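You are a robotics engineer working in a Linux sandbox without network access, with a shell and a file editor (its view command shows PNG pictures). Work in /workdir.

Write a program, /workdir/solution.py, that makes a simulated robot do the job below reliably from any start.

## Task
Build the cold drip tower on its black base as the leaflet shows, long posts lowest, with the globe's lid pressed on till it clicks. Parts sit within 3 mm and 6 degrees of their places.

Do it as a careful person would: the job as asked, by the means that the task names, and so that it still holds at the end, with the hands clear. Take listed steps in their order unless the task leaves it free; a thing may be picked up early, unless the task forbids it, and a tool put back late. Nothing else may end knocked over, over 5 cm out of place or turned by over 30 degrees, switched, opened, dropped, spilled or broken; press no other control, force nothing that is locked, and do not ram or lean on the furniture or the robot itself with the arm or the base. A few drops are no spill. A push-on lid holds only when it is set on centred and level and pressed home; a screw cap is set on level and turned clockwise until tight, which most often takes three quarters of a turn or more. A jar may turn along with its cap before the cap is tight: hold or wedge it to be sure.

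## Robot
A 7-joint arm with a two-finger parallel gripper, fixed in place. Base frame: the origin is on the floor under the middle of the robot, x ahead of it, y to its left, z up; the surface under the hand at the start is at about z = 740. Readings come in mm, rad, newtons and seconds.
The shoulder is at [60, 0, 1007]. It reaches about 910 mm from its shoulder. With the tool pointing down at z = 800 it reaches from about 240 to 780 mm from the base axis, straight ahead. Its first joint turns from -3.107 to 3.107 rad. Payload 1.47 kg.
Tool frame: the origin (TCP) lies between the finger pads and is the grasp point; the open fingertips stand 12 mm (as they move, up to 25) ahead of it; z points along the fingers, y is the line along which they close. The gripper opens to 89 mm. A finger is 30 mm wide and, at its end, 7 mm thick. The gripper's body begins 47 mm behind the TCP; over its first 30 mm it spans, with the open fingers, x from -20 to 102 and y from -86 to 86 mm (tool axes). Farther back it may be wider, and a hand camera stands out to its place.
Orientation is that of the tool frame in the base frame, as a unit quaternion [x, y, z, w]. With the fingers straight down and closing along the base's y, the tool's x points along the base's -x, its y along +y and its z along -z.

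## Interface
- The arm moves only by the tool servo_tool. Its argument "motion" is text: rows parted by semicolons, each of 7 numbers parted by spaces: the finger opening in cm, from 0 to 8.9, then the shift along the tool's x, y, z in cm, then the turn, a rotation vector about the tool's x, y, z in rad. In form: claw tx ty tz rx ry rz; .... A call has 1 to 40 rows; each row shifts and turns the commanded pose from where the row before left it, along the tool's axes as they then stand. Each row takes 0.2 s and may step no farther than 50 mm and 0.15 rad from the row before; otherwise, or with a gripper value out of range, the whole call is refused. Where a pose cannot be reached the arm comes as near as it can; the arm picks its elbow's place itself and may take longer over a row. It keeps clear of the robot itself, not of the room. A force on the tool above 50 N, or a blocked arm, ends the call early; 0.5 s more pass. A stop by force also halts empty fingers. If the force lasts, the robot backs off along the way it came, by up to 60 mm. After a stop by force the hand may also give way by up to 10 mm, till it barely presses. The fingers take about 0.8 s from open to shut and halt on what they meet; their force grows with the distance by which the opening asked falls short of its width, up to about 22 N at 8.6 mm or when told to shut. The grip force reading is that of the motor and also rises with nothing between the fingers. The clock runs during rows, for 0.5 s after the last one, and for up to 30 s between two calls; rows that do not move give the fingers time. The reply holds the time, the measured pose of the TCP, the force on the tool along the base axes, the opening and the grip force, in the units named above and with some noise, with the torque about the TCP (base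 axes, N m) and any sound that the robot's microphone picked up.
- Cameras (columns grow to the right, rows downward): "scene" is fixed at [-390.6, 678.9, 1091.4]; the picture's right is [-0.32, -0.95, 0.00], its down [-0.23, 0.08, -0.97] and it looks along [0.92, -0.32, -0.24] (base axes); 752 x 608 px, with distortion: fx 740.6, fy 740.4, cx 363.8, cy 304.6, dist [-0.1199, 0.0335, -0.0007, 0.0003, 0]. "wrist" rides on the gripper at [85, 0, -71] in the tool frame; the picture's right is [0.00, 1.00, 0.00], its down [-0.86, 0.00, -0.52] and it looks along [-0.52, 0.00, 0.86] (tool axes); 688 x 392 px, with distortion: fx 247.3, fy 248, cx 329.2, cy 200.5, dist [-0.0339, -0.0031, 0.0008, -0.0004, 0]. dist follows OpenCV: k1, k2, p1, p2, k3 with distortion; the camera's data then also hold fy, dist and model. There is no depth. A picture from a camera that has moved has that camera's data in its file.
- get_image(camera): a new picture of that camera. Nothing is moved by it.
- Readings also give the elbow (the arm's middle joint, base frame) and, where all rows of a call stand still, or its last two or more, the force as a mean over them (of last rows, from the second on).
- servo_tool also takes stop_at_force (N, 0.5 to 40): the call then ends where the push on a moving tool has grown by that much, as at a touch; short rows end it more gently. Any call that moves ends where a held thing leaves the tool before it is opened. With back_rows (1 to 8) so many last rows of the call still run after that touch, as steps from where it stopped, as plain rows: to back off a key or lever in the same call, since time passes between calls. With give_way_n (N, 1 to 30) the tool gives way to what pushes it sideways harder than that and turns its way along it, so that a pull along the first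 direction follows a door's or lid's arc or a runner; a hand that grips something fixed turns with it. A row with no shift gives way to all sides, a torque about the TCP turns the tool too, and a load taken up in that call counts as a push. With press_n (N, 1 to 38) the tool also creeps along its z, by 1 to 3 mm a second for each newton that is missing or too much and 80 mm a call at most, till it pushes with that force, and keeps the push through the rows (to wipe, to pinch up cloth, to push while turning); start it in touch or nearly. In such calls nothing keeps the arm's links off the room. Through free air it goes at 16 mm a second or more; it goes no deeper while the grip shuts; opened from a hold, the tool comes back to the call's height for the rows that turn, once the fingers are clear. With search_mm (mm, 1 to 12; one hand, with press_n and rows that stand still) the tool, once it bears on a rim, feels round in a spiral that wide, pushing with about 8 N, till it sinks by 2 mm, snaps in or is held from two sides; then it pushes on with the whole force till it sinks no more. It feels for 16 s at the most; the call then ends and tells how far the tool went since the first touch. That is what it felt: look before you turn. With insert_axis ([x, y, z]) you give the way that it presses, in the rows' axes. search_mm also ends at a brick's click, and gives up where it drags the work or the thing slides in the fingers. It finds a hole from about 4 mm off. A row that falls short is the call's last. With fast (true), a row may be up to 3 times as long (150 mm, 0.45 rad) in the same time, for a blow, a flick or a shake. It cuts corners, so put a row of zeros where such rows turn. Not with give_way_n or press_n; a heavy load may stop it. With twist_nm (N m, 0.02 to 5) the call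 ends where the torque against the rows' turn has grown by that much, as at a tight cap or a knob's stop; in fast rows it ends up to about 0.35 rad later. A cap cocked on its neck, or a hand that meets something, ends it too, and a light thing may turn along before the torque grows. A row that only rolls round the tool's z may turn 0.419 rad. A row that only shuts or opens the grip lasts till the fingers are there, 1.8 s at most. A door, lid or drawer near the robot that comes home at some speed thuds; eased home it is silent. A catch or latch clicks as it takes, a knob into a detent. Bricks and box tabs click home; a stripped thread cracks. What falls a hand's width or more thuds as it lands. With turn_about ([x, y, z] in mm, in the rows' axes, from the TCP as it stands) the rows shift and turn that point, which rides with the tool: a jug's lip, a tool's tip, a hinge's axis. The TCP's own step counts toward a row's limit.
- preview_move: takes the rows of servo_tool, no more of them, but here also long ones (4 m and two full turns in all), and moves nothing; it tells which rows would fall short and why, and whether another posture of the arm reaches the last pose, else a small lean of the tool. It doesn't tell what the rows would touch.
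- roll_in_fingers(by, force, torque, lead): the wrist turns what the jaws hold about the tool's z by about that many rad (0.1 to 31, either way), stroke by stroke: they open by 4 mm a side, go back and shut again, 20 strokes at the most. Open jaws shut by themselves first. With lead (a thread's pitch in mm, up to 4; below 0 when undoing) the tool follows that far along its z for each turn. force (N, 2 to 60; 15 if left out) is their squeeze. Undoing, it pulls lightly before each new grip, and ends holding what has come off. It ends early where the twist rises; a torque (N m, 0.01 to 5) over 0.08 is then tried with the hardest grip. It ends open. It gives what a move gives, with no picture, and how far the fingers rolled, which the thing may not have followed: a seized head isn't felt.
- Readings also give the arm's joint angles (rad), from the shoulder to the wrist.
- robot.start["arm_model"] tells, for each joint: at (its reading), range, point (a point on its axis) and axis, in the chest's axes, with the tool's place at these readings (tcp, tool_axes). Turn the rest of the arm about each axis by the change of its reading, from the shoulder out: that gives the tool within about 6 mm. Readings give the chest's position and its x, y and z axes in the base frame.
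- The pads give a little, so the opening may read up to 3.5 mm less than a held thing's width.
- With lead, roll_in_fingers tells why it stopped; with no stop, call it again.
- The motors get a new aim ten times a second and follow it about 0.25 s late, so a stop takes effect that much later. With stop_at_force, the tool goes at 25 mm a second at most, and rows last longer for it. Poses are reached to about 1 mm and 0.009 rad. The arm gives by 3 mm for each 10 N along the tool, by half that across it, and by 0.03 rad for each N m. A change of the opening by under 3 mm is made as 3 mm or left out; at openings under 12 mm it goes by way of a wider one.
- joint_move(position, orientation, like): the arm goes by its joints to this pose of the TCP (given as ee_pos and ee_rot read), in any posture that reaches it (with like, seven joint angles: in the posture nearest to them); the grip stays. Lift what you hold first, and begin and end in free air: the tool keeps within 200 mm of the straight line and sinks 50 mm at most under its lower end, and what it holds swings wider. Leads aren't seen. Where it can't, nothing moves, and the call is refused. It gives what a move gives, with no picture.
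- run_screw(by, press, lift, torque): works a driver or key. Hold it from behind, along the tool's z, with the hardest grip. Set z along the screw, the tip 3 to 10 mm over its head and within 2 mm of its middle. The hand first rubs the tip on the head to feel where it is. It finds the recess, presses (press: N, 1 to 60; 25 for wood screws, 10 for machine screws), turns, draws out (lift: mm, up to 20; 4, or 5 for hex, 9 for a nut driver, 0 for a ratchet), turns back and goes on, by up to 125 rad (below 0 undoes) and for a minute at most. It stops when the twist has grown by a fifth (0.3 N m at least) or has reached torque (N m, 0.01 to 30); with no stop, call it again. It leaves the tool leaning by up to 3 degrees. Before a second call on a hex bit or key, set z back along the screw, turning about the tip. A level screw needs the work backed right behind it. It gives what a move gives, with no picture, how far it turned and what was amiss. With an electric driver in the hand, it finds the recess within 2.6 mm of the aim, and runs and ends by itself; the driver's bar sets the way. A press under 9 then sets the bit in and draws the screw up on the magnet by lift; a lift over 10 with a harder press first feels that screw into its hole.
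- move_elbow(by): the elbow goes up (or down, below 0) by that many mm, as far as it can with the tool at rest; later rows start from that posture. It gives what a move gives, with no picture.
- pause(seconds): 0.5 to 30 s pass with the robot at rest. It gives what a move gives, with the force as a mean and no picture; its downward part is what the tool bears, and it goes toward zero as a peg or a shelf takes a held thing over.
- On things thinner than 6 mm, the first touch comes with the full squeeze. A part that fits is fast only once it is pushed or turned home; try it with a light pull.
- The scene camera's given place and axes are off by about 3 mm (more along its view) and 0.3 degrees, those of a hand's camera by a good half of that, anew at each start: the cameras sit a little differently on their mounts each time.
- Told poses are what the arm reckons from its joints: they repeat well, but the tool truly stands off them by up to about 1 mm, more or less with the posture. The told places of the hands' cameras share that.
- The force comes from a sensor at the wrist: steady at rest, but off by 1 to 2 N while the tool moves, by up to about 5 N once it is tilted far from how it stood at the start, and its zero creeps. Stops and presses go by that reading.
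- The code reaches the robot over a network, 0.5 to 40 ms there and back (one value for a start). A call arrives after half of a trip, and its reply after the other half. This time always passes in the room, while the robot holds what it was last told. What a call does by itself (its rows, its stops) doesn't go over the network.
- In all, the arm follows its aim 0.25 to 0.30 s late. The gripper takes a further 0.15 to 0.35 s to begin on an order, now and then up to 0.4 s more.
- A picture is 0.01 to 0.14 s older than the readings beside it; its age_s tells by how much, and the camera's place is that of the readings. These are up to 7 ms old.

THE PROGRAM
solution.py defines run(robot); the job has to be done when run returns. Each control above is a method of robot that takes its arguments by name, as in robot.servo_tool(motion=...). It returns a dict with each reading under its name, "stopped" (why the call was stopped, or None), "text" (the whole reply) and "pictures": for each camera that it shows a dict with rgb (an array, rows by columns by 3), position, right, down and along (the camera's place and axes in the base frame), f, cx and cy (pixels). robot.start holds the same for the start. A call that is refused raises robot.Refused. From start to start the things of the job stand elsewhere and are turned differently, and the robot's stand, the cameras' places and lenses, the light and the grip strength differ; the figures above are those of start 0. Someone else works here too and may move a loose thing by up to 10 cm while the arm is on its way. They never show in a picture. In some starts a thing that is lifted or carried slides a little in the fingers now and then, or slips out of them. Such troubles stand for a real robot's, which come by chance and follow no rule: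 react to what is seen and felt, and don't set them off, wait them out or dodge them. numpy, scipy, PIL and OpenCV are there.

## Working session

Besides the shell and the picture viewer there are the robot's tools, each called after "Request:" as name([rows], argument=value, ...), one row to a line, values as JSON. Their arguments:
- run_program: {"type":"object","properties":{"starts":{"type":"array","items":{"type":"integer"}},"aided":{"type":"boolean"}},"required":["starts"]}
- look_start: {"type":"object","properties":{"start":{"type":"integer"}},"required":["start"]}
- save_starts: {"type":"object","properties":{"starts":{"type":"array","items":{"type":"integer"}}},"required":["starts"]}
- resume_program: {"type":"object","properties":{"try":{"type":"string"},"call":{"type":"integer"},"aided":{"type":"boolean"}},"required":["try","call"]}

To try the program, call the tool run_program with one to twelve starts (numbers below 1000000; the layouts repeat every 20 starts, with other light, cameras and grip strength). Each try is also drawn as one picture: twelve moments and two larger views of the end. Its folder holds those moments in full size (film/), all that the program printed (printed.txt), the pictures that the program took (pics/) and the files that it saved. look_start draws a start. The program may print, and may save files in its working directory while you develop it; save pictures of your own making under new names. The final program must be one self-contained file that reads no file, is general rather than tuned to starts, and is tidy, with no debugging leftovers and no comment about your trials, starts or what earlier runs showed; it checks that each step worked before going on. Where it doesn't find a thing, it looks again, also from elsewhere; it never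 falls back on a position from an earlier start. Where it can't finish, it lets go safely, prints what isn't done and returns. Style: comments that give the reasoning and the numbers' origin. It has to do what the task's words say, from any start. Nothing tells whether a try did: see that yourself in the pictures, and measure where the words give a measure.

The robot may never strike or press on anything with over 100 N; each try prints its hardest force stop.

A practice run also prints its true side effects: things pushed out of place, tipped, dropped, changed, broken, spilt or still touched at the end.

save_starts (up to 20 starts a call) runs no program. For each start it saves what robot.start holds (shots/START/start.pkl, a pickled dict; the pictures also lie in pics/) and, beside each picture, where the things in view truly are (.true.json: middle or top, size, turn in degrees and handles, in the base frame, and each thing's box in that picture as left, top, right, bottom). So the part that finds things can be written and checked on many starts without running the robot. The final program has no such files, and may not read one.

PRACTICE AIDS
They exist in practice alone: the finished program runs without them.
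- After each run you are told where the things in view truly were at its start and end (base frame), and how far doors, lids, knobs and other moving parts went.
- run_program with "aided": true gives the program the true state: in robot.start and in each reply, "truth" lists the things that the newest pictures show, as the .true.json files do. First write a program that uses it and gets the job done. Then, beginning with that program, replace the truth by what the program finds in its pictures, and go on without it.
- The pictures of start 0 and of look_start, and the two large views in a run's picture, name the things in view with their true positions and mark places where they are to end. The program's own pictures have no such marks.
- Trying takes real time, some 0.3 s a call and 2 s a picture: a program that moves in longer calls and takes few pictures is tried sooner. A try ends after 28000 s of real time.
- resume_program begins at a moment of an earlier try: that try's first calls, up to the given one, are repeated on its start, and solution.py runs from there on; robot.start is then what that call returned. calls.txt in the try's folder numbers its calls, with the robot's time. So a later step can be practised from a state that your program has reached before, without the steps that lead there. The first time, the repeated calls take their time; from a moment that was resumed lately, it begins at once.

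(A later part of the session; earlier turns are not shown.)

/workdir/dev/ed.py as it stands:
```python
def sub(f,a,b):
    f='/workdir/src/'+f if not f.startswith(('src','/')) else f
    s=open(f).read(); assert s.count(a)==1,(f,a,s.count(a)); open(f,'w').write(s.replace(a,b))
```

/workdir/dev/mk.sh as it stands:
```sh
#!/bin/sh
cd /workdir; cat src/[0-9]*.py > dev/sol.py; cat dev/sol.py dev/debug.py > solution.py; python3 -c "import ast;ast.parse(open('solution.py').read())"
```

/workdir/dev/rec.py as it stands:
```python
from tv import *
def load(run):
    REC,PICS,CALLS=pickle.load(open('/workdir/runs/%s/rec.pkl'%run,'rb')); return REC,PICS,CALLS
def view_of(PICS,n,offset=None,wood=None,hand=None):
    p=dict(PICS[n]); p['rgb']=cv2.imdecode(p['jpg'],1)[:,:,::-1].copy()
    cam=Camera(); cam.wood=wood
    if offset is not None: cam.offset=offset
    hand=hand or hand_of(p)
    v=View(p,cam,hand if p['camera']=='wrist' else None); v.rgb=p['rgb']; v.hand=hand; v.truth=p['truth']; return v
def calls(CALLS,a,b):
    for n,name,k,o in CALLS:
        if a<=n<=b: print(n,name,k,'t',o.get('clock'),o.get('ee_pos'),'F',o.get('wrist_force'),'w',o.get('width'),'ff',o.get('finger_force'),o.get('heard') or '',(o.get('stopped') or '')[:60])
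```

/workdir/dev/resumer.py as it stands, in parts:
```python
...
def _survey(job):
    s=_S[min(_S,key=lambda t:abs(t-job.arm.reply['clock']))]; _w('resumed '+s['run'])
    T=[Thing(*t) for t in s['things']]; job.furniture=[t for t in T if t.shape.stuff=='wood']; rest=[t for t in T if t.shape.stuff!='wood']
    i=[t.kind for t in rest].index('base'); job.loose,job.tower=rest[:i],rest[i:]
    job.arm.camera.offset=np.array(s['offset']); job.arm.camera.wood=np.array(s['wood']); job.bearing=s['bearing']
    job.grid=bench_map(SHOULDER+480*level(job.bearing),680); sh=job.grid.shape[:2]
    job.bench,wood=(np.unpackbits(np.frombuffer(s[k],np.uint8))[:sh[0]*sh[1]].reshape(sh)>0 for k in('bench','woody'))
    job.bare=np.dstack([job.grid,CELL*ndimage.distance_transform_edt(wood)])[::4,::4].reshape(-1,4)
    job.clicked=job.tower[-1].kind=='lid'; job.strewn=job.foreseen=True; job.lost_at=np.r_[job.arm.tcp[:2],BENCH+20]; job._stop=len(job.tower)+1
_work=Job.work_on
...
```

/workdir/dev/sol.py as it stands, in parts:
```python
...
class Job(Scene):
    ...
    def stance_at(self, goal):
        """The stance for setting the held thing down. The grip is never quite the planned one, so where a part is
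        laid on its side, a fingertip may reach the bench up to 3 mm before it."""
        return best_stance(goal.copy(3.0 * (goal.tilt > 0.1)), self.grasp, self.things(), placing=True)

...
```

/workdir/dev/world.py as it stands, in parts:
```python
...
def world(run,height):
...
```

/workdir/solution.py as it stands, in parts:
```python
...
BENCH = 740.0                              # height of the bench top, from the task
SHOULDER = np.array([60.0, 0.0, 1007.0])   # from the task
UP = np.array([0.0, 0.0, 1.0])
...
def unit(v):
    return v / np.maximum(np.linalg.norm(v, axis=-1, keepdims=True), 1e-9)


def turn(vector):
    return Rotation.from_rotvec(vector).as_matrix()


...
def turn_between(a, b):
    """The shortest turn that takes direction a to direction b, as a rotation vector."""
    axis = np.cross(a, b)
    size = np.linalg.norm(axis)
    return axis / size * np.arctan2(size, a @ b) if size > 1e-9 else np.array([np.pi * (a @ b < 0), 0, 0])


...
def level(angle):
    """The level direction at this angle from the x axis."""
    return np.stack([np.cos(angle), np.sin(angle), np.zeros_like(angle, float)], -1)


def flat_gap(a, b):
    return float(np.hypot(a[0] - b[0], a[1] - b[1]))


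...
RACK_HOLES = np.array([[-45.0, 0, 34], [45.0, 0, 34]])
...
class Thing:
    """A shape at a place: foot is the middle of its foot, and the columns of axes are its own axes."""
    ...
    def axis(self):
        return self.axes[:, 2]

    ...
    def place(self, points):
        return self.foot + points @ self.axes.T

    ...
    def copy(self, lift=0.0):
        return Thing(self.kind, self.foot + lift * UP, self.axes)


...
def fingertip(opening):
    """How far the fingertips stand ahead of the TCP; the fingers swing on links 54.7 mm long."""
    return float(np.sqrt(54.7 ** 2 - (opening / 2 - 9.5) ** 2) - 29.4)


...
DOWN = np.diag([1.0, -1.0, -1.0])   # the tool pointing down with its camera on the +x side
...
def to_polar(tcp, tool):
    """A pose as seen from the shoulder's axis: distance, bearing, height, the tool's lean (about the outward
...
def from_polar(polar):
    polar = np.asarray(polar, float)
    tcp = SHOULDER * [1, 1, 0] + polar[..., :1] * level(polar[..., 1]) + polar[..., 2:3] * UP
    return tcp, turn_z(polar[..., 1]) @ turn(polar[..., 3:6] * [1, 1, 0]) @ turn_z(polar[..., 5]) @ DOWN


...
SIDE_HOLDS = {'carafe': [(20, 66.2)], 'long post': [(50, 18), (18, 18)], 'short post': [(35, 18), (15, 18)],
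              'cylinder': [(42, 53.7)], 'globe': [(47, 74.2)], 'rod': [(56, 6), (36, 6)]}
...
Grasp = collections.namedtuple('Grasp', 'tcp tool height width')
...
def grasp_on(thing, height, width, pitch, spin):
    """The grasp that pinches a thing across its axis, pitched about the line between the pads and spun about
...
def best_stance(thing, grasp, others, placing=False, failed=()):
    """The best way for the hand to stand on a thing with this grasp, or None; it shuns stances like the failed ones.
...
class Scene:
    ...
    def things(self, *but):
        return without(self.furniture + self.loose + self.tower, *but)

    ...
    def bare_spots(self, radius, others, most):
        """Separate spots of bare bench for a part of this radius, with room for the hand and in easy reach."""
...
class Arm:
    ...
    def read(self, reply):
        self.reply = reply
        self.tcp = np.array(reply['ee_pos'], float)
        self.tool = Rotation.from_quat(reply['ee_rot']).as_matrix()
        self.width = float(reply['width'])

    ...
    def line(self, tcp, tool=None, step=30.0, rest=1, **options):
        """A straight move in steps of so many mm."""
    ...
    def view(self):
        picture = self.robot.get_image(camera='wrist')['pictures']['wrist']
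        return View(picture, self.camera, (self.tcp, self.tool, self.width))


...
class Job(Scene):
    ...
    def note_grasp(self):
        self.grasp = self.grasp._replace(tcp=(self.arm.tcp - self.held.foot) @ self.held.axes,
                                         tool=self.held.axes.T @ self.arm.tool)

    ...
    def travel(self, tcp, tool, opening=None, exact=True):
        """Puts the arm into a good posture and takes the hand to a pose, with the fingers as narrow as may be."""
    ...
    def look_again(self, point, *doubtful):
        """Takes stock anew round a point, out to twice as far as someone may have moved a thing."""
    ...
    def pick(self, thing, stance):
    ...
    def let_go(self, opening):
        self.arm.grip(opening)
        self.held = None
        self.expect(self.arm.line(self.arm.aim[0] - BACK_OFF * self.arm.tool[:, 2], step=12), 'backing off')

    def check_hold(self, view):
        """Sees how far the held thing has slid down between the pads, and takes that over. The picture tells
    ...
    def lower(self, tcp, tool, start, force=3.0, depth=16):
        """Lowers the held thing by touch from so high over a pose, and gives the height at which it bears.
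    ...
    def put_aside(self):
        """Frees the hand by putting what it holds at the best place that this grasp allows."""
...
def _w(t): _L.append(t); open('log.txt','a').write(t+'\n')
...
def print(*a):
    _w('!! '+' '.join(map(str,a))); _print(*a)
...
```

```bash
cd /workdir; diff -r dev/src_045 src; ls runs | tail -3
```

```text
diff -r dev/src_045/10_parts.py src/10_parts.py
52c52
<     """A box that stands on the middle of its foot, with 46 mm holes at these places in its top."""
---
>     """A box that stands on the middle of its foot, with 46 mm holes down from these places in its top."""
58c58
<         self.half = np.array([length, width, height]) / 2
---
>         self.half, self.holes = np.array([length, width, height]) / 2, holes
64c64,67
<         return outside + np.minimum(np.maximum(np.maximum(x, y), z), 0)
---
>         distance = outside + np.minimum(np.maximum(np.maximum(x, y), z), 0)
>         for hole in self.holes:
>             distance = np.maximum(distance, 23 - np.linalg.norm((points - hole)[..., :2], axis=-1))
>         return distance
diff -r dev/src_045/30_find.py src/30_find.py
21c21
<     'rod': [(86, 0), (86, 11)],
---
>     'rod': [(86, 0), (86, 11), (180, 0)],
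209c209
<                 if shape.bare and thing.tilt > 0.1 and not find_shaft(thing, views, [thing.tilt]):
---
>                 if shape.bare and 0.1 < thing.tilt < 3 and not find_shaft(thing, views, [thing.tilt]):
diff -r dev/src_045/40_plan.py src/40_plan.py
132c132
<     if thing.tilt > 2.6:
---
>     if thing.tilt > 2.6 and height > thing.shape.bare:
253c253
<         first, fits = lowest + lift * UP, np.arange(len(tools))
---
>         first = lowest + lift * UP
255a256,257
>         # It must be the fingers that meet it first, since the model of the hand's body is too stout to push with.
>         fits = np.flatnonzero(thing.distance(first + 10 * tools[..., 2]) < 30)
diff -r dev/src_045/45_order.py src/45_order.py
117,123c117,128
<             for spot in self.bare_spots(thing.span, others, 3):
<                 for bearing in to_polar(spot, DOWN)[1] + np.radians([0, 90, 180, 270]):
<                     place = Thing(thing.kind, spot, turn(tilt * level(bearing)))
<                     place.foot += (spot - place.middle) * [1, 1, 0]
<                     place.foot[2] += BENCH - place.place(thing.shape.skin(3))[:, 2].min()
<                     # Where it cannot go straight on to the tower, it can still be stood up in a further move.
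<                     pairs.append((place, min(later(Thing(thing.kind, spot) if tilt < 0.87 else place), 2 * AWKWARD)))
---
>             spots, skin = self.bare_spots(thing.span, others, 3), thing.shape.skin(3)
>             if thing.shape.radius < 10:   # a slim part also fits into the gaps between the others
>                 spots = spots[:2] + self.bare_spots(0.6 * thing.span, others, 3)
>             for spot, quarter in itertools.product(spots, range(4)):
>                 place = Thing(thing.kind, spot, turn(tilt * level(to_polar(spot, DOWN)[1] + quarter * np.pi / 2)))
>                 place.foot += (spot - place.middle) * [1, 1, 0]
>                 place.foot[2] += BENCH - place.place(skin)[:, 2].min()
>                 # Where it cannot go straight on to the tower, a further move may do, if this one turns it or
>                 # brings it into easy reach.
>                 further = 2 * AWKWARD + 4 * max(place.axis @ thing.axis, 0) + ramp(flat_gap(spot, SHOULDER), 550, 800) * 2
>                 if room(place.place(skin), 0, others, bench=False) > 15:
>                     pairs.append((place, min(later(Thing(thing.kind, spot) if tilt < 0.87 else place), further)))
diff -r dev/src_045/60_job.py src/60_job.py
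20c20
<         self.searches = 0
---
>         self.searches = 0      # of the whole bench, since all parts were last accounted for
183a184,191
>         if self.strewn:   # these views look in under the plates, which those of the tower's top do not
>             self.search_on(self.tower[0], views)
> 
>     def search_on(self, flat, views):
>         """Looks for the missing parts on top of the base or of a plate."""
>         grid = bench_map(flat.foot, 100)
>         top = flat.foot[2] + flat.shape.height - BENCH
>         self.take_stock(views, grid, np.linalg.norm((grid - flat.foot)[..., :2], axis=-1) < flat.shape.radius, top)
192,194c200
<             grid = bench_map(flat.foot, 100)
<             top = flat.foot[2] + flat.shape.height - BENCH
<             self.take_stock(views, grid, np.linalg.norm((grid - flat.foot)[..., :2], axis=-1) < flat.shape.radius, top)
---
>             self.search_on(flat, views)
213a220
>             self.search_on(self.tower[0], views)
391a399,403
>     def stance_at(self, goal):
>         """The stance for setting the held thing down. The grip is never quite the planned one, so where a part is
>         laid on its side, a fingertip may reach the bench up to 3 mm before it."""
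>         return best_stance(goal.copy(3.0 * (goal.tilt > 0.1)), self.grasp, self.things(), placing=True)
> 
396c408
<         stance = best_stance(goal, self.grasp, self.things(), placing=True)
---
>         stance = self.stance_at(goal)
516c528
<                 if best_stance(place, self.grasp, self.things(), placing=True):
---
>                 if self.stance_at(place):
529a542
>         self.searches *= bool(self.missing())
045_start523
046_start521
047_start513
```

```bash
cd /workdir; sh dev/mk.sh; cat dev/resumer.py >> solution.py; cd dev; (python3 drops.py '0[24][0-4]_*' 'rod' > /tmp/drops_rod.txt 2>&1 &); (python3 mc.py 'post|rod|disc|cylinder' 1 1 > /tmp/mc_new1.txt 2>&1 &); sleep 1; echo started
```

```text
started
```

Request:
resume_program(try="045_start521", call=285)

```text
start 521: the program ran to its end; ended at 554 s after 17 calls; force stops 0; side effects: none; picture: runs/048_start521/film.png
truly, at the start (base frame, mm): tower base middle [381.0, 323.0, 754.0], turned -21.0 degrees; small carafe middle [645.0, 200.0, 777.0], turned 82.0 degrees; long post middle [78.0, 581.0, 809.0], turned -45.0 degrees; long post middle [121.0, 623.0, 809.0], turned -45.0 degrees; long post middle [163.0, 665.0, 809.0], turned -45.0 degrees; tower plate middle [168.0, 421.0, 746.0], turned 44.0 degrees; short post middle [121.0, 538.0, 791.0], turned -45.0 degrees; short post middle [163.0, 581.0, 791.0], turned -45.0 degrees; short post middle [206.0, 623.0, 791.0], turned -45.0 degrees; tower plate middle [383.0, 657.0, 746.0], turned -25.0 degrees; grounds cylinder middle [555.0, 411.0, 777.0], turned 48.0 degrees; filter disc middle [539.0, 55.0, 757.0], turned 60.0 degrees; drip spreader middle [732.0, 128.0, 748.0], turned -49.0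 degrees; water globe middle [580.0, 291.0, 801.0], turned -45.0 degrees; drip valve rod middle [675.0, 103.0, 794.0], turned -45.0 degrees; globe lid middle [478.0, 116.0, 749.0], turned 21.0 degrees
truly, at the end (base frame, mm): tower base middle [381.0, 323.0, 754.0], turned -21.0 degrees; small carafe middle [381.0, 324.0, 793.0], turned 111.0 degrees; long post middle [401.0, 375.0, 816.0], turned -86.0 degrees; long post middle [327.0, 315.0, 815.0], turned -76.0 degrees; long post middle [416.0, 281.0, 816.0], turned -86.0 degrees; tower plate middle [382.0, 324.0, 940.0], turned -21.0 degrees; short post middle [417.0, 281.0, 905.0], turned -16.0 degrees; short post middle [401.0, 376.0, 905.0], turned -76.0 degrees; short post middle [327.0, 315.0, 905.0], turned -96.0 degrees; tower plate middle [381.0, 324.0, 858.0], turned -140.0 degrees; grounds cylinder middle [381.0, 324.0, 873.0], turned 57.0 degrees; filter disc middle [381.0, 325.0, 884.0], turned 130.0 degrees; drip spreader middle [381.0, 324.0, 912.0], turned 10.0 degrees; water globe middle [382.0, 324.0, 973.0], turned -25.0 degrees; drip valve rod middle [382.0, 324.0, 1000.0], turned -17.0 degrees; globe lid middle [382.0, 324.0, 1023.0], turned 49.0 degrees
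The tower is built.
```

Request:
resume_program(try="045_start513", call=347)

```text
start 513: the program ran to its end; ended at 692 s after 18 calls; force stops 0; side effects: none; picture: runs/049_start513/film.png
truly, at the start (base frame, mm): tower base middle [490.0, 271.0, 754.0], turned -45.0 degrees; small carafe middle [569.0, 51.0, 777.0], turned 15.0 degrees; long post middle [184.0, 475.0, 809.0], turned -45.0 degrees; long post middle [227.0, 517.0, 809.0], turned -45.0 degrees; long post middle [269.0, 559.0, 809.0], turned -45.0 degrees; tower plate middle [279.0, 209.0, 746.0], turned 49.0 degrees; short post middle [227.0, 432.0, 791.0], turned -45.0 degrees; short post middle [269.0, 475.0, 791.0], turned -45.0 degrees; short post middle [312.0, 517.0, 791.0], turned -45.0 degrees; tower plate middle [511.0, 605.0, 746.0], turned 20.0 degrees; grounds cylinder middle [796.0, 144.0, 768.0], turned 49.0 degrees; filter disc middle [612.0, -40.0, 757.0], turned 14.0 degrees; drip spreader middle [700.0, 16.0, 748.0], turned 174.0 degrees; water globe middle [353.0, 119.0, 788.0], turned -75.0 degrees; drip valve rod middle [782.0, -3.0, 794.0], turned -45.0 degrees; globe lid middle [655.0, 255.0, 749.0], turned -24.0 degrees
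truly, at the end (base frame, mm): tower base middle [490.0, 271.0, 754.0], turned -45.0 degrees; small carafe middle [490.0, 272.0, 793.0], turned 40.0 degrees; long post middle [529.0, 310.0, 815.0], turned -90.0 degrees; long post middle [436.0, 286.0, 815.0], turned -91.0 degrees; long post middle [503.0, 218.0, 815.0], turned -90.0 degrees; tower plate middle [490.0, 271.0, 940.0], turned 74.0 degrees; short post middle [529.0, 310.0, 905.0], turned -80.0 degrees; short post middle [436.0, 287.0, 905.0], turned -110.0 degrees; short post middle [504.0, 218.0, 905.0], turned -21.0 degrees; tower plate middle [489.0, 271.0, 858.0], turned -45.0 degrees; grounds cylinder middle [490.0, 271.0, 873.0], turned 12.0 degrees; filter disc middle [491.0, 272.0, 884.0], turned 41.0 degrees; drip spreader middle [490.0, 272.0, 912.0], turned -169.0 degrees; water globe middle [490.0, 271.0, 973.0], turned -61.0 degrees; drip valve rod middle [490.0, 271.0, 1000.0], turned -13.0 degrees; globe lid middle [490.0, 271.0, 1023.0], turned 59.0 degrees
The tower is built.
```

```bash
cd /workdir; for r in 048_start521 049_start513; do echo == $r; cut -c1-200 runs/$r/log.txt | head -20; done; cd dev; python3 - <<'E'
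from rec import *
for r in ('048_start521','049_start513'):
    R,P,C=load(r); calls(C,1,6)
E
cat /tmp/drops_rod.txt | cut -c1-200; cat /tmp/mc_new1.txt | cut -c1-200
```

```text
== 048_start521
resumed 045_start521
    HEARD 1 thud
  16 tower plate support 0.48 moved [0.5 0.5 0. ] TRIAL
  16 checked rod seated 0.51 astray 0.56 TRIAL
!! The tower is built.
real time 50 cpu 3
== 049_start513
resumed 045_start513
  17 tower plate support 0.53 moved [ 0.1 -0.2  0. ] TRIAL
  17 checked rod seated 0.53 astray 0.36 TRIAL
!! The tower is built.
real time 58 cpu 3
1 servo_tool {'motion': 20} t 517.8 [317.2, 452.5, 953.3] F [-0.3, 0.4, 0.3] w 17.7 ff 0.0 thud 
2 servo_tool {'motion': 2} t 519.8 [317.2, 452.4, 953.3] F [-0.1, 0.5, 0.4] w 88.4 ff 0.0  
3 get_image {'camera': 'wrist'} t None None F None w None ff None  
4 servo_tool {'motion': 26} t 525.8 [509.1, 261.2, 953.7] F [0.5, 0.0, 0.1] w 88.4 ff 0.1  
5 get_image {'camera': 'wrist'} t None None F None w None ff None  
6 servo_tool {'motion': 14} t 529.2 [386.3, 88.1, 987.7] F [0.4, -0.4, 0.5] w 88.4 ff 0.0  
1 servo_tool {'motion': 17} t 654.1 [303.5, 296.9, 912.2] F [0.3, 0.7, -0.4] w 17.6 ff 0.0  
2 servo_tool {'motion': 2} t 656.1 [303.5, 297.0, 912.2] F [0.3, 0.8, -0.5] w 88.3 ff 0.2  
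3 get_image {'camera': 'wrist'} t None None F None w None ff None  
4 servo_tool {'motion': 28} t 662.5 [433.2, 91.3, 911.3] F [0.4, -0.1, -0.5] w 88.3 ff 0.2  
5 get_image {'camera': 'wrist'} t None None F None w None ff None  
6 move_elbow {'by': 300} t 664.4 [433.1, 91.4, 911.3] F [0.1, -0.2, -0.6] w 88.3 ff 0.1  
020_start232 383 rod true ([457.0, 303.0, 764.0], 89) moved 33 | 0.57 err [-3.  2. -1.] tilt 87 1s
021_start242 516 rod true ([712.0, 418.0, 746.0], 85) moved 222 | 0s
021_start249 446 rod true ([628.0, 108.0, 746.0], 86) moved 20 | 0.55 err [ 1. -0.  1.] tilt 85 0s
023_start260 318 rod true ([555.0, 248.0, 778.0], 107) moved 6 | 0.47 err [  7.   4. -20.] tilt 82 0s
023_start261 308 rod true ([441.0, 212.0, 746.0], 85) moved 126 | 0s
023_start274 466 rod true ([462.0, 258.0, 994.0], 7) moved 40 | 0s
023_start275 410 rod true ([445.0, -50.0, 746.0], 85) moved 102 | 1s
023_start279 334 rod true ([632.0, 69.0, 746.0], 86) moved 50 | 0s
024_start281 296 rod true ([596.0, 76.0, 746.0], 85) moved 31 | 0.59 err [1. 0. 1.] tilt 85 0s
024_start281 319 rod true ([121.0, 172.0, 746.0], 86) moved 310 | 0s
040_start1025 378 rod true None  | 0s
040_start311 352 rod true None  | 0s
040_start311 374 rod true None  | 0s
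043_start412 533 rod true ([610.0, 109.0, 746.0], 85) moved 29 | 0.58 err [ 1.  0. -0.] tilt 84 0s
043_start413 713 rod true ([715.0, 75.0, 746.0], 85) moved 299 | 0s
043_start418 547 rod true ([637.0, 183.0, 952.0], 85) moved 46 | 1s
043_start420 450 rod true ([642.0, 160.0, 746.0], 85) moved 235 | 1s
043_start427 412 rod true ([782.0, 351.0, 746.0], 85) moved 157 | 0.68 err [-0.  1.  1.] tilt 86 0s
1 2 0 long post 90 0 r 459 tower 141 True ['0.5', 'aside plate 0.4 tilt 0', 'shove', 'aside long post 6.0 tilt 0', '0.3'] 32s
```

```bash
cd /workdir; sed -i 's/job.lost_at=np.r_\[job.arm.tcp\[:2\],BENCH+20\]/job.lost_at=np.array([545.,210,760] if "521" in s["run"] else [545.,165,760])/' dev/resumer.py; grep -c '545.,210' dev/resumer.py; sh dev/mk.sh; cat dev/resumer.py >> solution.py
mkdir -p /tmp/old; cat dev/src_045/[0-9]*.py > /tmp/old/sol.py; cd dev; cat > /tmp/old/run.py <<'E'
import sys; sys.path.insert(0,'/tmp/old'); import sol; print(sol.__file__); sys.path.insert(0,'/workdir/dev')
sys.argv=['drops.py','0[24][0-4]_*','rod']; import runpy; runpy.run_path('/workdir/dev/drops.py',run_name='__main__')
E
python3 /tmp/old/run.py > /tmp/drops_rod_old.txt 2>&1; cut -c1-200 /tmp/drops_rod_old.txt
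```

```text
1
/tmp/old/sol.py
020_start232 383 rod true ([457.0, 303.0, 764.0], 89) moved 33 | 0.57 err [-3.  2. -1.] tilt 87 0s
021_start242 516 rod true ([712.0, 418.0, 746.0], 85) moved 222 | 0s
021_start249 446 rod true ([628.0, 108.0, 746.0], 86) moved 20 | 0.55 err [ 1. -0.  1.] tilt 85 0s
023_start260 318 rod true ([555.0, 248.0, 778.0], 107) moved 6 | 0.47 err [  7.   4. -20.] tilt 82 0s
023_start261 308 rod true ([441.0, 212.0, 746.0], 85) moved 126 | 0s
023_start274 466 rod true ([462.0, 258.0, 994.0], 7) moved 40 | 0s
023_start275 410 rod true ([445.0, -50.0, 746.0], 85) moved 102 | 0s
023_start279 334 rod true ([632.0, 69.0, 746.0], 86) moved 50 | 0s
024_start281 296 rod true ([596.0, 76.0, 746.0], 85) moved 31 | 0.59 err [1. 0. 1.] tilt 85 0s
024_start281 319 rod true ([121.0, 172.0, 746.0], 86) moved 310 | 0s
040_start1025 378 rod true None  | 0s
040_start311 352 rod true None  | 0s
040_start311 374 rod true None  | 0s
043_start412 533 rod true ([610.0, 109.0, 746.0], 85) moved 29 | 0.58 err [ 1.  0. -0.] tilt 84 0s
043_start413 713 rod true ([715.0, 75.0, 746.0], 85) moved 299 | 0s
043_start418 547 rod true ([637.0, 183.0, 952.0], 85) moved 46 | 0s
043_start420 450 rod true ([642.0, 160.0, 746.0], 85) moved 235 | 0s
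043_start427 412 rod true ([782.0, 351.0, 746.0], 85) moved 157 | 0.68 err [-0.  1.  1.] tilt 86 0s
```

Request:
resume_program(try="045_start521", call=287)

```text
start 521: the program ran to its end; ended at 551 s after 15 calls; force stops 1, the hardest at 56 N; side effects: none; picture: runs/050_start521/film.png
truly, at the start (base frame, mm): tower base middle [381.0, 323.0, 754.0], turned -21.0 degrees; small carafe middle [645.0, 200.0, 777.0], turned 82.0 degrees; long post middle [78.0, 581.0, 809.0], turned -45.0 degrees; long post middle [121.0, 623.0, 809.0], turned -45.0 degrees; long post middle [163.0, 665.0, 809.0], turned -45.0 degrees; tower plate middle [168.0, 421.0, 746.0], turned 44.0 degrees; short post middle [121.0, 538.0, 791.0], turned -45.0 degrees; short post middle [163.0, 581.0, 791.0], turned -45.0 degrees; short post middle [206.0, 623.0, 791.0], turned -45.0 degrees; tower plate middle [383.0, 657.0, 746.0], turned -25.0 degrees; grounds cylinder middle [555.0, 411.0, 777.0], turned 48.0 degrees; filter disc middle [539.0, 55.0, 757.0], turned 60.0 degrees; drip spreader middle [732.0, 128.0, 748.0], turned -49.0 degrees; water globe middle [580.0, 291.0, 801.0], turned -45.0 degrees; drip valve rod middle [675.0, 103.0, 794.0], turned -45.0 degrees; globe lid middle [478.0, 116.0, 749.0], turned 21.0 degrees
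truly, at the end (base frame, mm): tower base middle [381.0, 323.0, 754.0], turned -21.0 degrees; small carafe middle [381.0, 324.0, 793.0], turned 111.0 degrees; long post middle [401.0, 375.0, 816.0], turned -86.0 degrees; long post middle [327.0, 315.0, 815.0], turned -76.0 degrees; long post middle [416.0, 281.0, 816.0], turned -86.0 degrees; tower plate middle [382.0, 324.0, 940.0], turned -21.0 degrees; short post middle [417.0, 281.0, 905.0], turned -16.0 degrees; short post middle [401.0, 376.0, 905.0], turned -76.0 degrees; short post middle [327.0, 315.0, 905.0], turned -96.0 degrees; tower plate middle [381.0, 324.0, 858.0], turned -140.0 degrees; grounds cylinder middle [381.0, 324.0, 873.0], turned 57.0 degrees; filter disc middle [381.0, 325.0, 884.0], turned 130.0 degrees; drip spreader middle [381.0, 324.0, 912.0], turned 10.0 degrees; water globe middle [382.0, 324.0, 973.0], turned -26.0 degrees; drip valve rod middle [382.0, 324.0, 1000.0], turned -23.0 degrees; globe lid middle [382.0, 324.0, 1023.0], turned 49.0 degrees
The tower is built.
```

```bash
cd /workdir; cut -c1-220 runs/050_start521/log.txt; tail -n 20 runs/050_start521/calls.txt | tr '\n' ';'; echo; head -3 runs/046_start521/calls.txt; sed -n 283,296p runs/046_start521/calls.txt | tr '\n' ';'; wc -l runs/046_start521/calls.txt runs/047_start513/calls.txt; cd dev; python3 - <<'E'
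from rec import *
R,P,C=load('050_start521'); calls(C,1,15)
R,P,C=load('046_start521'); calls(C,1,3)
E
cat /tmp/mc_new1.txt | cut -c1-200
```

```text
resumed 045_start521
  14 tower plate support 0.48 moved [0.5 0.5 0. ] TRIAL
  14 checked rod seated 0.50 astray 0.57 TRIAL
!! The tower is built.
real time 50 cpu 2
283 507.8 s servo_tool;284 507.8 s get_image;285 513.1 s servo_tool;286 515.5 s servo_tool;287 517.5 s servo_tool;288 522.0 s servo_tool;289 522.0 s get_image;290 526.5 s servo_tool;291 526.5 s get_image;292 529.5 s servo_tool;293 529.5 s get_image;294 532.3 s servo_tool;295 532.3 s get_image;296 539.4 s servo_tool;297 539.4 s get_image;298 544.5 s servo_tool;299 544.5 s get_image;300 548.1 s servo_tool;301 548.1 s get_image;302 550.7 s servo_tool;
1 1.2 s servo_tool
2 6.7 s servo_tool
3 6.7 s get_image
283 507.8 s servo_tool;284 507.8 s get_image;285 511.3 s servo_tool;286 515.3 s servo_tool;287 517.2 s servo_tool;288 517.2 s get_image;289 521.5 s servo_tool;290 521.6 s get_image;291 525.5 s servo_tool;292 525.6 s get_image;293 528.7 s servo_tool;294 528.7 s get_image;295 535.5 s servo_tool;296 535.5 s get_image;  312 runs/046_start521/calls.txt
  516 runs/047_start513/calls.txt
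  828 total
1 servo_tool {'motion': 19} t 522.0 [539.5, 92.4, 893.8] F [0.3, -0.4, 0.7] w 88.7 ff 0.0  
2 get_image {'camera': 'wrist'} t None None F None w None ff None  
3 servo_tool {'motion': 19} t 526.5 [523.0, 223.0, 936.9] F [0.1, 0.2, 0.1] w 88.7 ff 0.2  
4 get_image {'camera': 'wrist'} t None None F None w None ff None  
5 servo_tool {'motion': 12} t 529.5 [505.6, 148.6, 923.7] F [0.3, -0.3, 0.5] w 88.7 ff 0.0  
6 get_image {'camera': 'wrist'} t None None F None w None ff None  
7 servo_tool {'motion': 11} t 532.3 [589.9, 184.1, 930.3] F [0.2, 0.2, 0.3] w 88.7 ff 0.1  
8 get_image {'camera': 'wrist'} t None None F None w None ff None  
9 servo_tool {'motion': 29} t 539.4 [285.5, 344.5, 1137.6] F [-0.3, 0.2, 0.4] w 88.7 ff 0.1  
10 get_image {'camera': 'wrist'} t None None F None w None ff None  
11 servo_tool {'motion': 23} t 544.5 [410.1, 274.0, 1163.1] F [0.2, -0.1, 0.2] w 88.7 ff 0.0  
12 get_image {'camera': 'wrist'} t None None F None w None ff None  
13 servo_tool {'motion': 15} t 548.1 [311.8, 253.9, 1137.7] F [0.4, -0.2, 0.5] w 88.7 ff 0.1  
14 get_image {'camera': 'wrist'} t None None F None w None ff None  
15 servo_tool {'motion': 9} t 550.7 [299.7, 240.8, 1169.9] F [0.4, 0.1, 0.3] w 88.7 ff 0.0  
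1 servo_tool {'motion': 17} t 515.3 [497.3, 98.2, 894.5] F [0.5, -0.1, 0.4] w 0.0 ff 22.2  
2 servo_tool {'motion': 2} t 517.2 [497.4, 98.2, 894.6] F [0.5, -0.2, 0.5] w 88.7 ff 0.0  
3 get_image {'camera': 'wrist'} t None None F None w None ff None  
1 2 0 long post 90 0 r 459 tower 141 True ['0.5', 'aside plate 0.4 tilt 0', 'shove', 'aside long post 6.0 tilt 0', '0.3'] 32s
5 9 0 short post 90 0 r 471 tower 326 True ['0.5', 'aside plate 0.4 tilt 0', 'shove', '4.5'] 25s
7 14 0 rod 86 0 r 759 tower 134 False ['NO rod'] 21s
11 8 0 short post 90 0 r 476 tower 118 True ['0.6', '0.5', 'aside plate 0.5 tilt 0', 'shove', 'aside short post 4.8 tilt 90', '4.2'] 44s
```

```bash
cd /workdir; cat > dev/stager.py <<'E'


# ======== practice only: stands the rod on its knob, in the rack or on the base, then hands over to the program
def _stage(job):
    _survey(job); arm=job.arm; job.lost_at=None
    if not 15<arm.width<20: _w('no rod in hand'); job.lost_at=np.r_[arm.tcp[:2],760]; return
    arm.opening=0
    pinch=arm.tcp+arm.tool@[8*np.sin(np.arcsin(arm.tool[2,0])),0,fingertip(18)-5.5]
    job.held=Thing('rod',pinch-90*UP); job.grasp=Grasp(0,0,90,18); job.note_grasp(); job.misses=0
    job.put_aside()
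    rod=job.loose[0]; rack=[t for t in job.furniture if t.kind=='rack'][0]; base=job.tower[0]
    onbase=base.foot[0]>450
    way=unit((np.array([507,200,740.])-base.foot)*[1,1,0])
    goal=Thing('rod',base.foot+95*way+114*UP,DOWN) if onbase else Thing('rod',min((rack.place(h) for h in RACK_HOLES),key=lambda h:flat_gap(h,(519,228)))+62*UP,DOWN)
    SIDE_HOLDS['rod'],keep=[(56,6),(36,6)],SIDE_HOLDS['rod']
    import itertools as it
    best=None
    for h in (56,36):
        for p in np.radians([s*a for a in range(110,150,4) for s in (1,-1)]):
            g=grasp_on(rod,h,6,p,0); a=best_stance(rod,g,job.things(rod)); b=a and best_stance(goal.copy(3),g,job.things(rod),placing=True)
            if b and (best is None or a.cost+b.cost<best[0]): best=(a.cost+b.cost,a)
    _w('stage cost %s'%(best and best[0]))
    job.pick(rod,best[1])
    st=job.stance_at(goal); job.travel(st.tcp+100*UP,st.tool); job.check_hold(arm.view())
    axes=st.tool@job.grasp.tool.T; axes=turn(turn_between(axes[:,2],goal.axis))@axes
    tcp,tool=goal.foot+axes@job.grasp.tcp,axes@job.grasp.tool
    if onbase:
        arm.line(tcp+30*UP,tool,step=10); arm.line(tcp-1*UP,tool,step=5); tcp=tcp-22*way; arm.line(tcp-1*UP,tool,step=2,stop_at_force=3); job.lower(tcp-2*UP,tool,None,depth=6)
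    else: job.lower(tcp,tool,45,depth=10)
    job.let_go(20); job.lost_at=np.r_[goal.foot[:2]+[30,-20],760]; job.set_aside=[]; _w('STAGED')
Job.survey=_stage
E
sh dev/mk.sh; cat dev/resumer.py dev/stager.py >> solution.py; python3 -c "import ast;ast.parse(open('solution.py').read())"
```

```text
(no output)
```

Request:
resume_program(try="045_start521", call=285)

```text
start 521: the program ran to its end; ended at 813 s after 262 calls; force stops 0; side effects: none; picture: runs/051_start521/film.png
truly, at the start (base frame, mm): tower base middle [381.0, 323.0, 754.0], turned -21.0 degrees; small carafe middle [645.0, 200.0, 777.0], turned 82.0 degrees; long post middle [78.0, 581.0, 809.0], turned -45.0 degrees; long post middle [121.0, 623.0, 809.0], turned -45.0 degrees; long post middle [163.0, 665.0, 809.0], turned -45.0 degrees; tower plate middle [168.0, 421.0, 746.0], turned 44.0 degrees; short post middle [121.0, 538.0, 791.0], turned -45.0 degrees; short post middle [163.0, 581.0, 791.0], turned -45.0 degrees; short post middle [206.0, 623.0, 791.0], turned -45.0 degrees; tower plate middle [383.0, 657.0, 746.0], turned -25.0 degrees; grounds cylinder middle [555.0, 411.0, 777.0], turned 48.0 degrees; filter disc middle [539.0, 55.0, 757.0], turned 60.0 degrees; drip spreader middle [732.0, 128.0, 748.0], turned -49.0 degrees; water globe middle [580.0, 291.0, 801.0], turned -45.0 degrees; drip valve rod middle [675.0, 103.0, 794.0], turned -45.0 degrees; globe lid middle [478.0, 116.0, 749.0], turned 21.0 degrees
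truly, at the end (base frame, mm): tower base middle [381.0, 323.0, 754.0], turned -21.0 degrees; small carafe middle [381.0, 324.0, 793.0], turned 111.0 degrees; long post middle [401.0, 375.0, 815.0], turned -86.0 degrees; long post middle [327.0, 315.0, 815.0], turned -76.0 degrees; long post middle [416.0, 281.0, 815.0], turned -86.0 degrees; tower plate middle [382.0, 324.0, 940.0], turned -21.0 degrees; short post middle [417.0, 281.0, 905.0], turned -16.0 degrees; short post middle [401.0, 376.0, 905.0], turned -76.0 degrees; short post middle [327.0, 315.0, 905.0], turned -96.0 degrees; tower plate middle [381.0, 324.0, 858.0], turned -140.0 degrees; grounds cylinder middle [381.0, 324.0, 873.0], turned 57.0 degrees; filter disc middle [381.0, 325.0, 884.0], turned 130.0 degrees; drip spreader middle [381.0, 323.0, 912.0], turned 10.0 degrees; water globe middle [382.0, 324.0, 973.0], turned -25.0 degrees; drip valve rod middle [382.0, 323.0, 1000.0], turned -7.0 degrees; globe lid middle [382.0, 324.0, 1023.0], turned 49.0 degrees
Setback: there is no place to set the rod aside
Setback: the rod did not go into its place
Setback: there is no place to set the rod aside
Setback: the rod did not go into its place
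Setback: there is no place to set the rod aside
The tower is built.
```

Request:
resume_program(try="045_start513", call=347)

```text
start 513: the program ran to its end; ended at 1014 s after 162 calls; force stops 0; side effects: none; picture: runs/052_start513/film.png
truly, at the start (base frame, mm): tower base middle [490.0, 271.0, 754.0], turned -45.0 degrees; small carafe middle [569.0, 51.0, 777.0], turned 15.0 degrees; long post middle [184.0, 475.0, 809.0], turned -45.0 degrees; long post middle [227.0, 517.0, 809.0], turned -45.0 degrees; long post middle [269.0, 559.0, 809.0], turned -45.0 degrees; tower plate middle [279.0, 209.0, 746.0], turned 49.0 degrees; short post middle [227.0, 432.0, 791.0], turned -45.0 degrees; short post middle [269.0, 475.0, 791.0], turned -45.0 degrees; short post middle [312.0, 517.0, 791.0], turned -45.0 degrees; tower plate middle [511.0, 605.0, 746.0], turned 20.0 degrees; grounds cylinder middle [796.0, 144.0, 768.0], turned 49.0 degrees; filter disc middle [612.0, -40.0, 757.0], turned 14.0 degrees; drip spreader middle [700.0, 16.0, 748.0], turned 174.0 degrees; water globe middle [353.0, 119.0, 788.0], turned -75.0 degrees; drip valve rod middle [782.0, -3.0, 794.0], turned -45.0 degrees; globe lid middle [655.0, 255.0, 749.0], turned -24.0 degrees
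truly, at the end (base frame, mm): tower base middle [490.0, 271.0, 754.0], turned -45.0 degrees; small carafe middle [490.0, 272.0, 793.0], turned 40.0 degrees; long post middle [529.0, 310.0, 816.0], turned -90.0 degrees; long post middle [436.0, 286.0, 815.0], turned -91.0 degrees; long post middle [503.0, 218.0, 816.0], turned -90.0 degrees; tower plate middle [490.0, 272.0, 940.0], turned 75.0 degrees; short post middle [529.0, 310.0, 905.0], turned -80.0 degrees; short post middle [436.0, 286.0, 905.0], turned -110.0 degrees; short post middle [504.0, 218.0, 905.0], turned -22.0 degrees; tower plate middle [489.0, 271.0, 858.0], turned -45.0 degrees; grounds cylinder middle [489.0, 271.0, 873.0], turned 12.0 degrees; filter disc middle [490.0, 271.0, 885.0], turned 41.0 degrees; drip spreader middle [490.0, 272.0, 912.0], turned -169.0 degrees; water globe middle [489.0, 271.0, 973.0], turned -59.0 degrees; drip valve rod middle [704.0, 306.0, 746.0], turned -179.0 degrees; globe lid middle [489.0, 271.0, 1023.0], turned 60.0 degrees
Setback: there is no place to set the rod aside
Setback: the rod is not in its seat
Setback: there is no way to take the rod
Setback: there is no way to take the rod
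Setback: there is no way to take the rod
Setback: there is no way to take the rod
Setback: there is no way to take the rod
Setback: there is no way to take the rod
Setback: there is no way to take the rod
Setback: there is no way to take the rod
Setback: there is no way to take the rod
Setback: there is no way to take the rod
Setback: there is no way to take the rod
Setback: there is no way to take the rod
Not done. Not on the tower: rod.
```

```bash
cd /workdir; grep -v touch runs/051_start521/log.txt | cut -c1-170 | head -24; echo; cut -c1-170 runs/052_start513/log.txt | head -32; cat /tmp/mc_new1.txt | cut -c1-200 | tail -12
```

```text
resumed 045_start521
!! Setback: there is no place to set the rod aside
  2 hold rod slide 0.00 swing -6.00 there 0.51 TRIAL
  2 tower plate support 0.59 moved [0.4 0.9 0. ] TRIAL
!! Setback: the rod did not go into its place
!! Setback: there is no place to set the rod aside
  129 hold rod slide 0.00 swing 0.00 there 0.50 TRIAL
  129 tower plate support 0.63 moved [-0.1  0.1  0. ] TRIAL
!! Setback: the rod did not go into its place
!! Setback: there is no place to set the rod aside
  256 hold rod slide 0.00 swing 6.00 there 0.52 TRIAL
  256 tower plate support 0.63 moved [0.1 0.  0. ] TRIAL
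  261 checked rod seated 0.55 astray 0.56 TRIAL
!! The tower is built.
real time 647 cpu 22

resumed 045_start513
!! Setback: there is no place to set the rod aside
  2 hold rod slide 0.00 swing -21.00 there 0.53 TRIAL
  2 tower plate support 0.60 moved [ 0.2 -0.3  0. ] TRIAL
  7 touch rod left [0.3 0.9 8.9] F[1.2 0.7 0.6] w18.0
  8 touch rod left [1.4 0.8 7.6] F[1.2 1.  1.2] w18.0
    HEARD 9 thud
  11 checked rod seated 0.00 astray 0.00 TRIAL
  18 tower plate support 0.54 moved [0.5 0.3 0. ] TRIAL
  18 checked rod seated 0.00 astray 0.00 TRIAL
!! Setback: the rod is not in its seat
  33 tower plate support 0.54 moved [-0.  -0.2  0. ] TRIAL
  33 checked lid seated 0.70 astray 0.74 TRIAL
  49 found rod score 0.60 at [702.8 307.2 746.8]
  57 found rod score 0.67 at [702.9 306.8 746.2]
!! Setback: there is no way to take the rod
  65 found rod score 0.66 at [702.9 306.8 745.9]
!! Setback: there is no way to take the rod
!! Setback: there is no way to take the rod
  81 found rod score 0.61 at [702.9 307.4 746.7]
  89 found rod score 0.65 at [702.8 306.7 745.9]
!! Setback: there is no way to take the rod
  97 found rod score 0.66 at [702.8 306.7 745.9]
!! Setback: there is no way to take the rod
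!! Setback: there is no way to take the rod
  113 found rod score 0.60 at [702.7 307.3 746.6]
  121 found rod score 0.67 at [702.8 306.8 745.9]
!! Setback: there is no way to take the rod
  129 found rod score 0.66 at [702.8 306.9 745.4]
!! Setback: there is no way to take the rod
!! Setback: there is no way to take the rod
  145 found rod score 0.60 at [702.9 307.6 746.8]
13 5 0 cylinder 70 0 r 701 tower 201 True ['shove', 'aside cylinder 2.3 tilt 70', '2.3'] 32s
13 6 0 disc 119 0 r 474 tower 211 True ['aside globe 0.3 tilt 0', 'aside globe 0.3 tilt 0', 'shove', 'shove', 'aside disc 7.2 tilt 45', '3.1'] 86s
19 6 0 disc 119 0 r 556 tower 211 True ['shove', 'aside disc 5.7 tilt 45', '3.1'] 39s
('cylinder', np.int64(70), 0) 6 / 6 asides 0.2 worst [2.2, 2.3, 2.3, 2.4, 4.4]
('cylinder', np.int64(90), 0) 3 / 3 asides 1.0 worst [2.1, 2.6, 2.9]
('disc', np.int64(0), 0) 6 / 6 asides 0.0 worst [3.2, 3.2, 3.3, 3.4, 4.2]
('disc', np.int64(119), 0) 3 / 3 asides 1.7 worst [5.7, 7.2, 11.0]
('long post', np.int64(90), 0) 19 / 19 asides 1.1 worst [5.6, 6.0, 6.1, 6.3, 6.9]
('long post', np.int64(90), 10.5) 8 / 8 asides 1.1 worst [4.2, 4.3, 4.4, 4.7, 5.4]
('rod', np.int64(86), 0) 8 / 9 asides 0.6 worst [5.0, 5.1, 5.1, 5.5, 6.2]
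('short post', np.int64(90), 0) 24 / 24 asides 0.5 worst [5.0, 5.0, 5.8, 6.4, 7.4]
('short post', np.int64(90), 10.5) 3 / 3 asides 0.3 worst [3.7, 4.0, 4.4]
```

View /workdir/runs/052_start513/film.png

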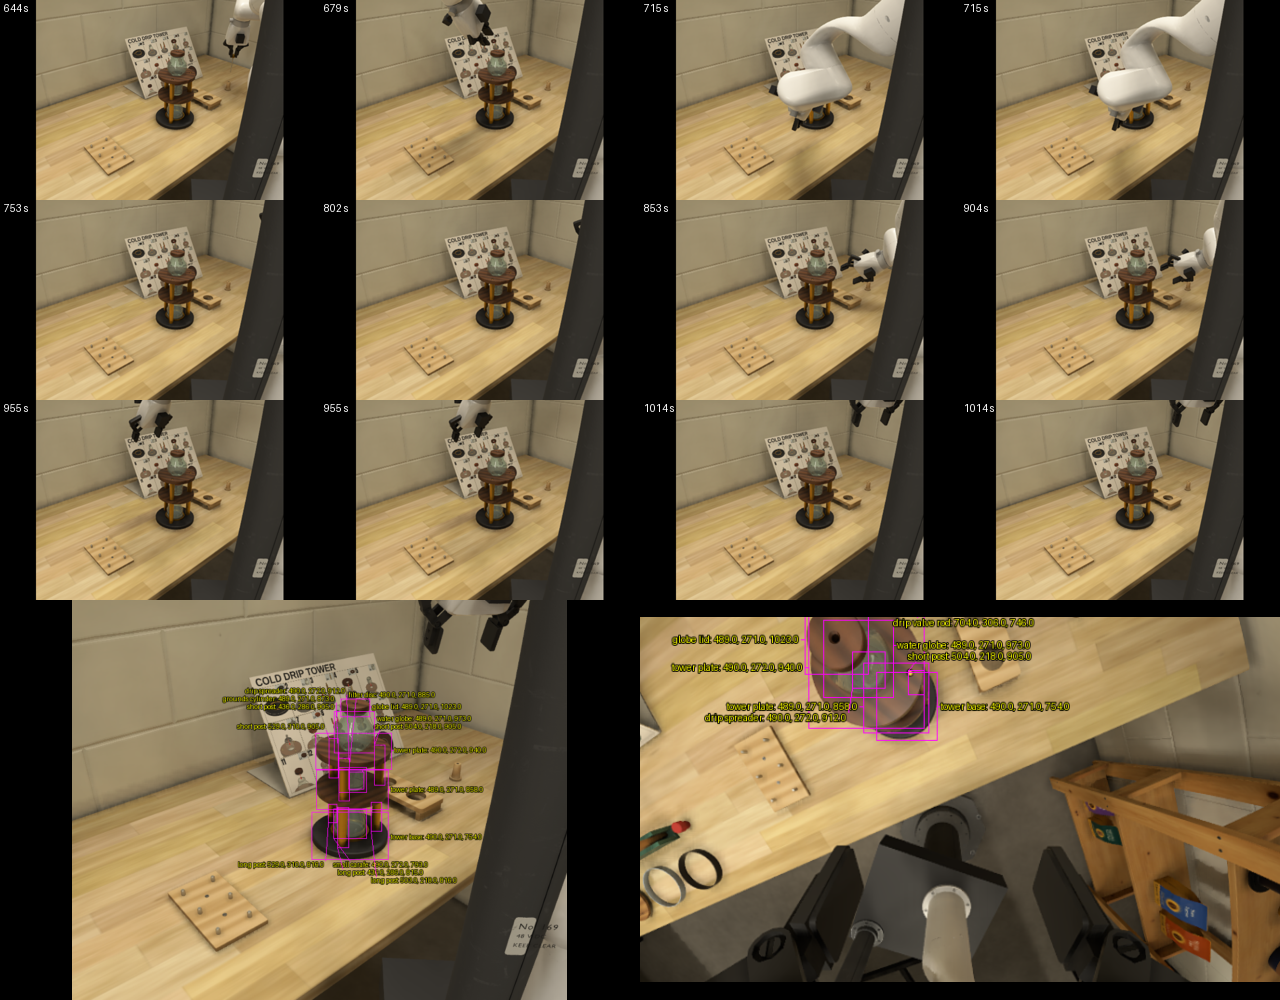

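```bash
cd /workdir; python3 - <<'E'
import sys; sys.path.insert(0,'dev')
from ed import sub
sub('dev/stager.py',"    job.put_aside()\n","""    spot=job.bare_spots(60,job.things(),1)[0]; pol=to_polar(spot,DOWN); pol[2]=BENCH+84; pol[3:]=[0.0,0.55,0]; pol[0]-=10
    tcp,tool=from_polar(pol); job.travel(tcp+60*UP,tool); arm.line(tcp,tool,step=5,stop_at_force=3); job.let_go(40); job.look_again(spot+10*UP)
""")
E
sh dev/mk.sh; cat dev/resumer.py dev/stager.py >> solution.py; python3 -c "import ast;ast.parse(open('solution.py').read())"
cd dev; cat > t80.py <<'E'
from world import *
for run in('045_start521','045_start513'):
    S=world(run,15); S.loose=[]; spot=S.bare_spots(60,S.things(),1)[0]; base=S.tower[0]; rack=[t for t in S.furniture if t.kind=='rack'][0]
    way=unit((np.array([507,200,740.])-base.foot)*[1,1,0])
    goal=Thing('rod',base.foot+95*way+114*UP,DOWN) if '513' in run else Thing('rod',min((rack.place(h) for h in RACK_HOLES),key=lambda h:flat_gap(h,(519,228)))+62*UP,DOWN)
    print(run,spot,flat_gap(spot,SHOULDER))
    for q in range(4):
        rod=Thing('rod',[0,0,0],turn(np.radians(86)*level(to_polar(spot,DOWN)[1]+q*np.pi/2))); rod.foot+=spot+6*UP-rod.middle; best=None
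        for h in (56,36):
            for p in np.radians([s*a for a in range(110,150,8) for s in (1,-1)]):
                g=grasp_on(rod,h,6,p,0); a=best_stance(rod,g,S.things()); b=a and best_stance(goal.copy(3),g,S.things(),placing=True)
                if b and (best is None or a.cost+b.cost<best): best=a.cost+b.cost
        print('  axis outward %.1f side %.1f'%(rod.axis@unit((spot-SHOULDER)*[1,1,0]),rod.axis@np.cross(UP,unit((spot-SHOULDER)*[1,1,0]))),best)
    print(from_polar([500,0,800,0,0.55,0])[1][:,2], from_polar([500,0,800,0.55,0,0])[1][:,2])
E
python3 t80.py
```

```text
045_start521 [309.43 509.38 740.  ] 567.1735021737165
  axis outward -0.0 side -1.0 4.389687987693572
  axis outward 1.0 side -0.0 None
  axis outward 0.0 side 1.0 None
  axis outward -1.0 side 0.0 8.23877007812357
[-0.52  0.   -0.85] [ 0.    0.52 -0.85]
045_start513 [457.73  72.49 740.  ] 404.2780679111128
  axis outward 0.0 side -1.0 None
  axis outward 1.0 side -0.0 None
  axis outward 0.0 side 1.0 4.842587266742947
  axis outward -1.0 side 0.0 6.61928156456548
[-0.52  0.   -0.85] [ 0.    0.52 -0.85]Traceback (most recent call last):
  File "<stdin>", line 3, in <module>
  File "/workdir/dev/ed.py", line 3, in sub
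    s=open(f).read(); assert s.count(a)==1,(f,a,s.count(a)); open(f,'w').write(s.replace(a,b))
      ~~~~^^^
FileNotFoundError: [Errno 2] No such file or directory: '/workdir/src/dev/stager.py'
```

```bash
cd /workdir; python3 - <<'E'
f='dev/stager.py'; s=open(f).read()
s=s.replace("    job.put_aside()\n","""    spot=job.bare_spots(60,job.things(),1)[0]; side=np.cross(UP,unit((spot-SHOULDER)*[1,1,0]))*(1 if job.tower[0].foot[0]>450 else -1)
    pol=to_polar(arm.tcp,arm.tool); pol[:2]=to_polar(spot,DOWN)[:2]; tool=from_polar(pol)[1]; axes=tool@job.grasp.tool.T
    axes=turn(turn_between(axes[:,2],unit(UP+0.8*side)))@axes; tool=axes@job.grasp.tool; tcp=spot-45*side+8*UP+axes@job.grasp.tcp
    job.travel(tcp+60*UP,tool); arm.line(tcp,tool,step=5,stop_at_force=3); job.let_go(40); job.look_again(spot+10*UP)
""")
open(f,'w').write(s)
E
sh dev/mk.sh; cat dev/resumer.py dev/stager.py >> solution.py; python3 -c "import ast;ast.parse(open('solution.py').read())"; grep -c 'unit(UP+0.8' solution.py
```

```text
1
```

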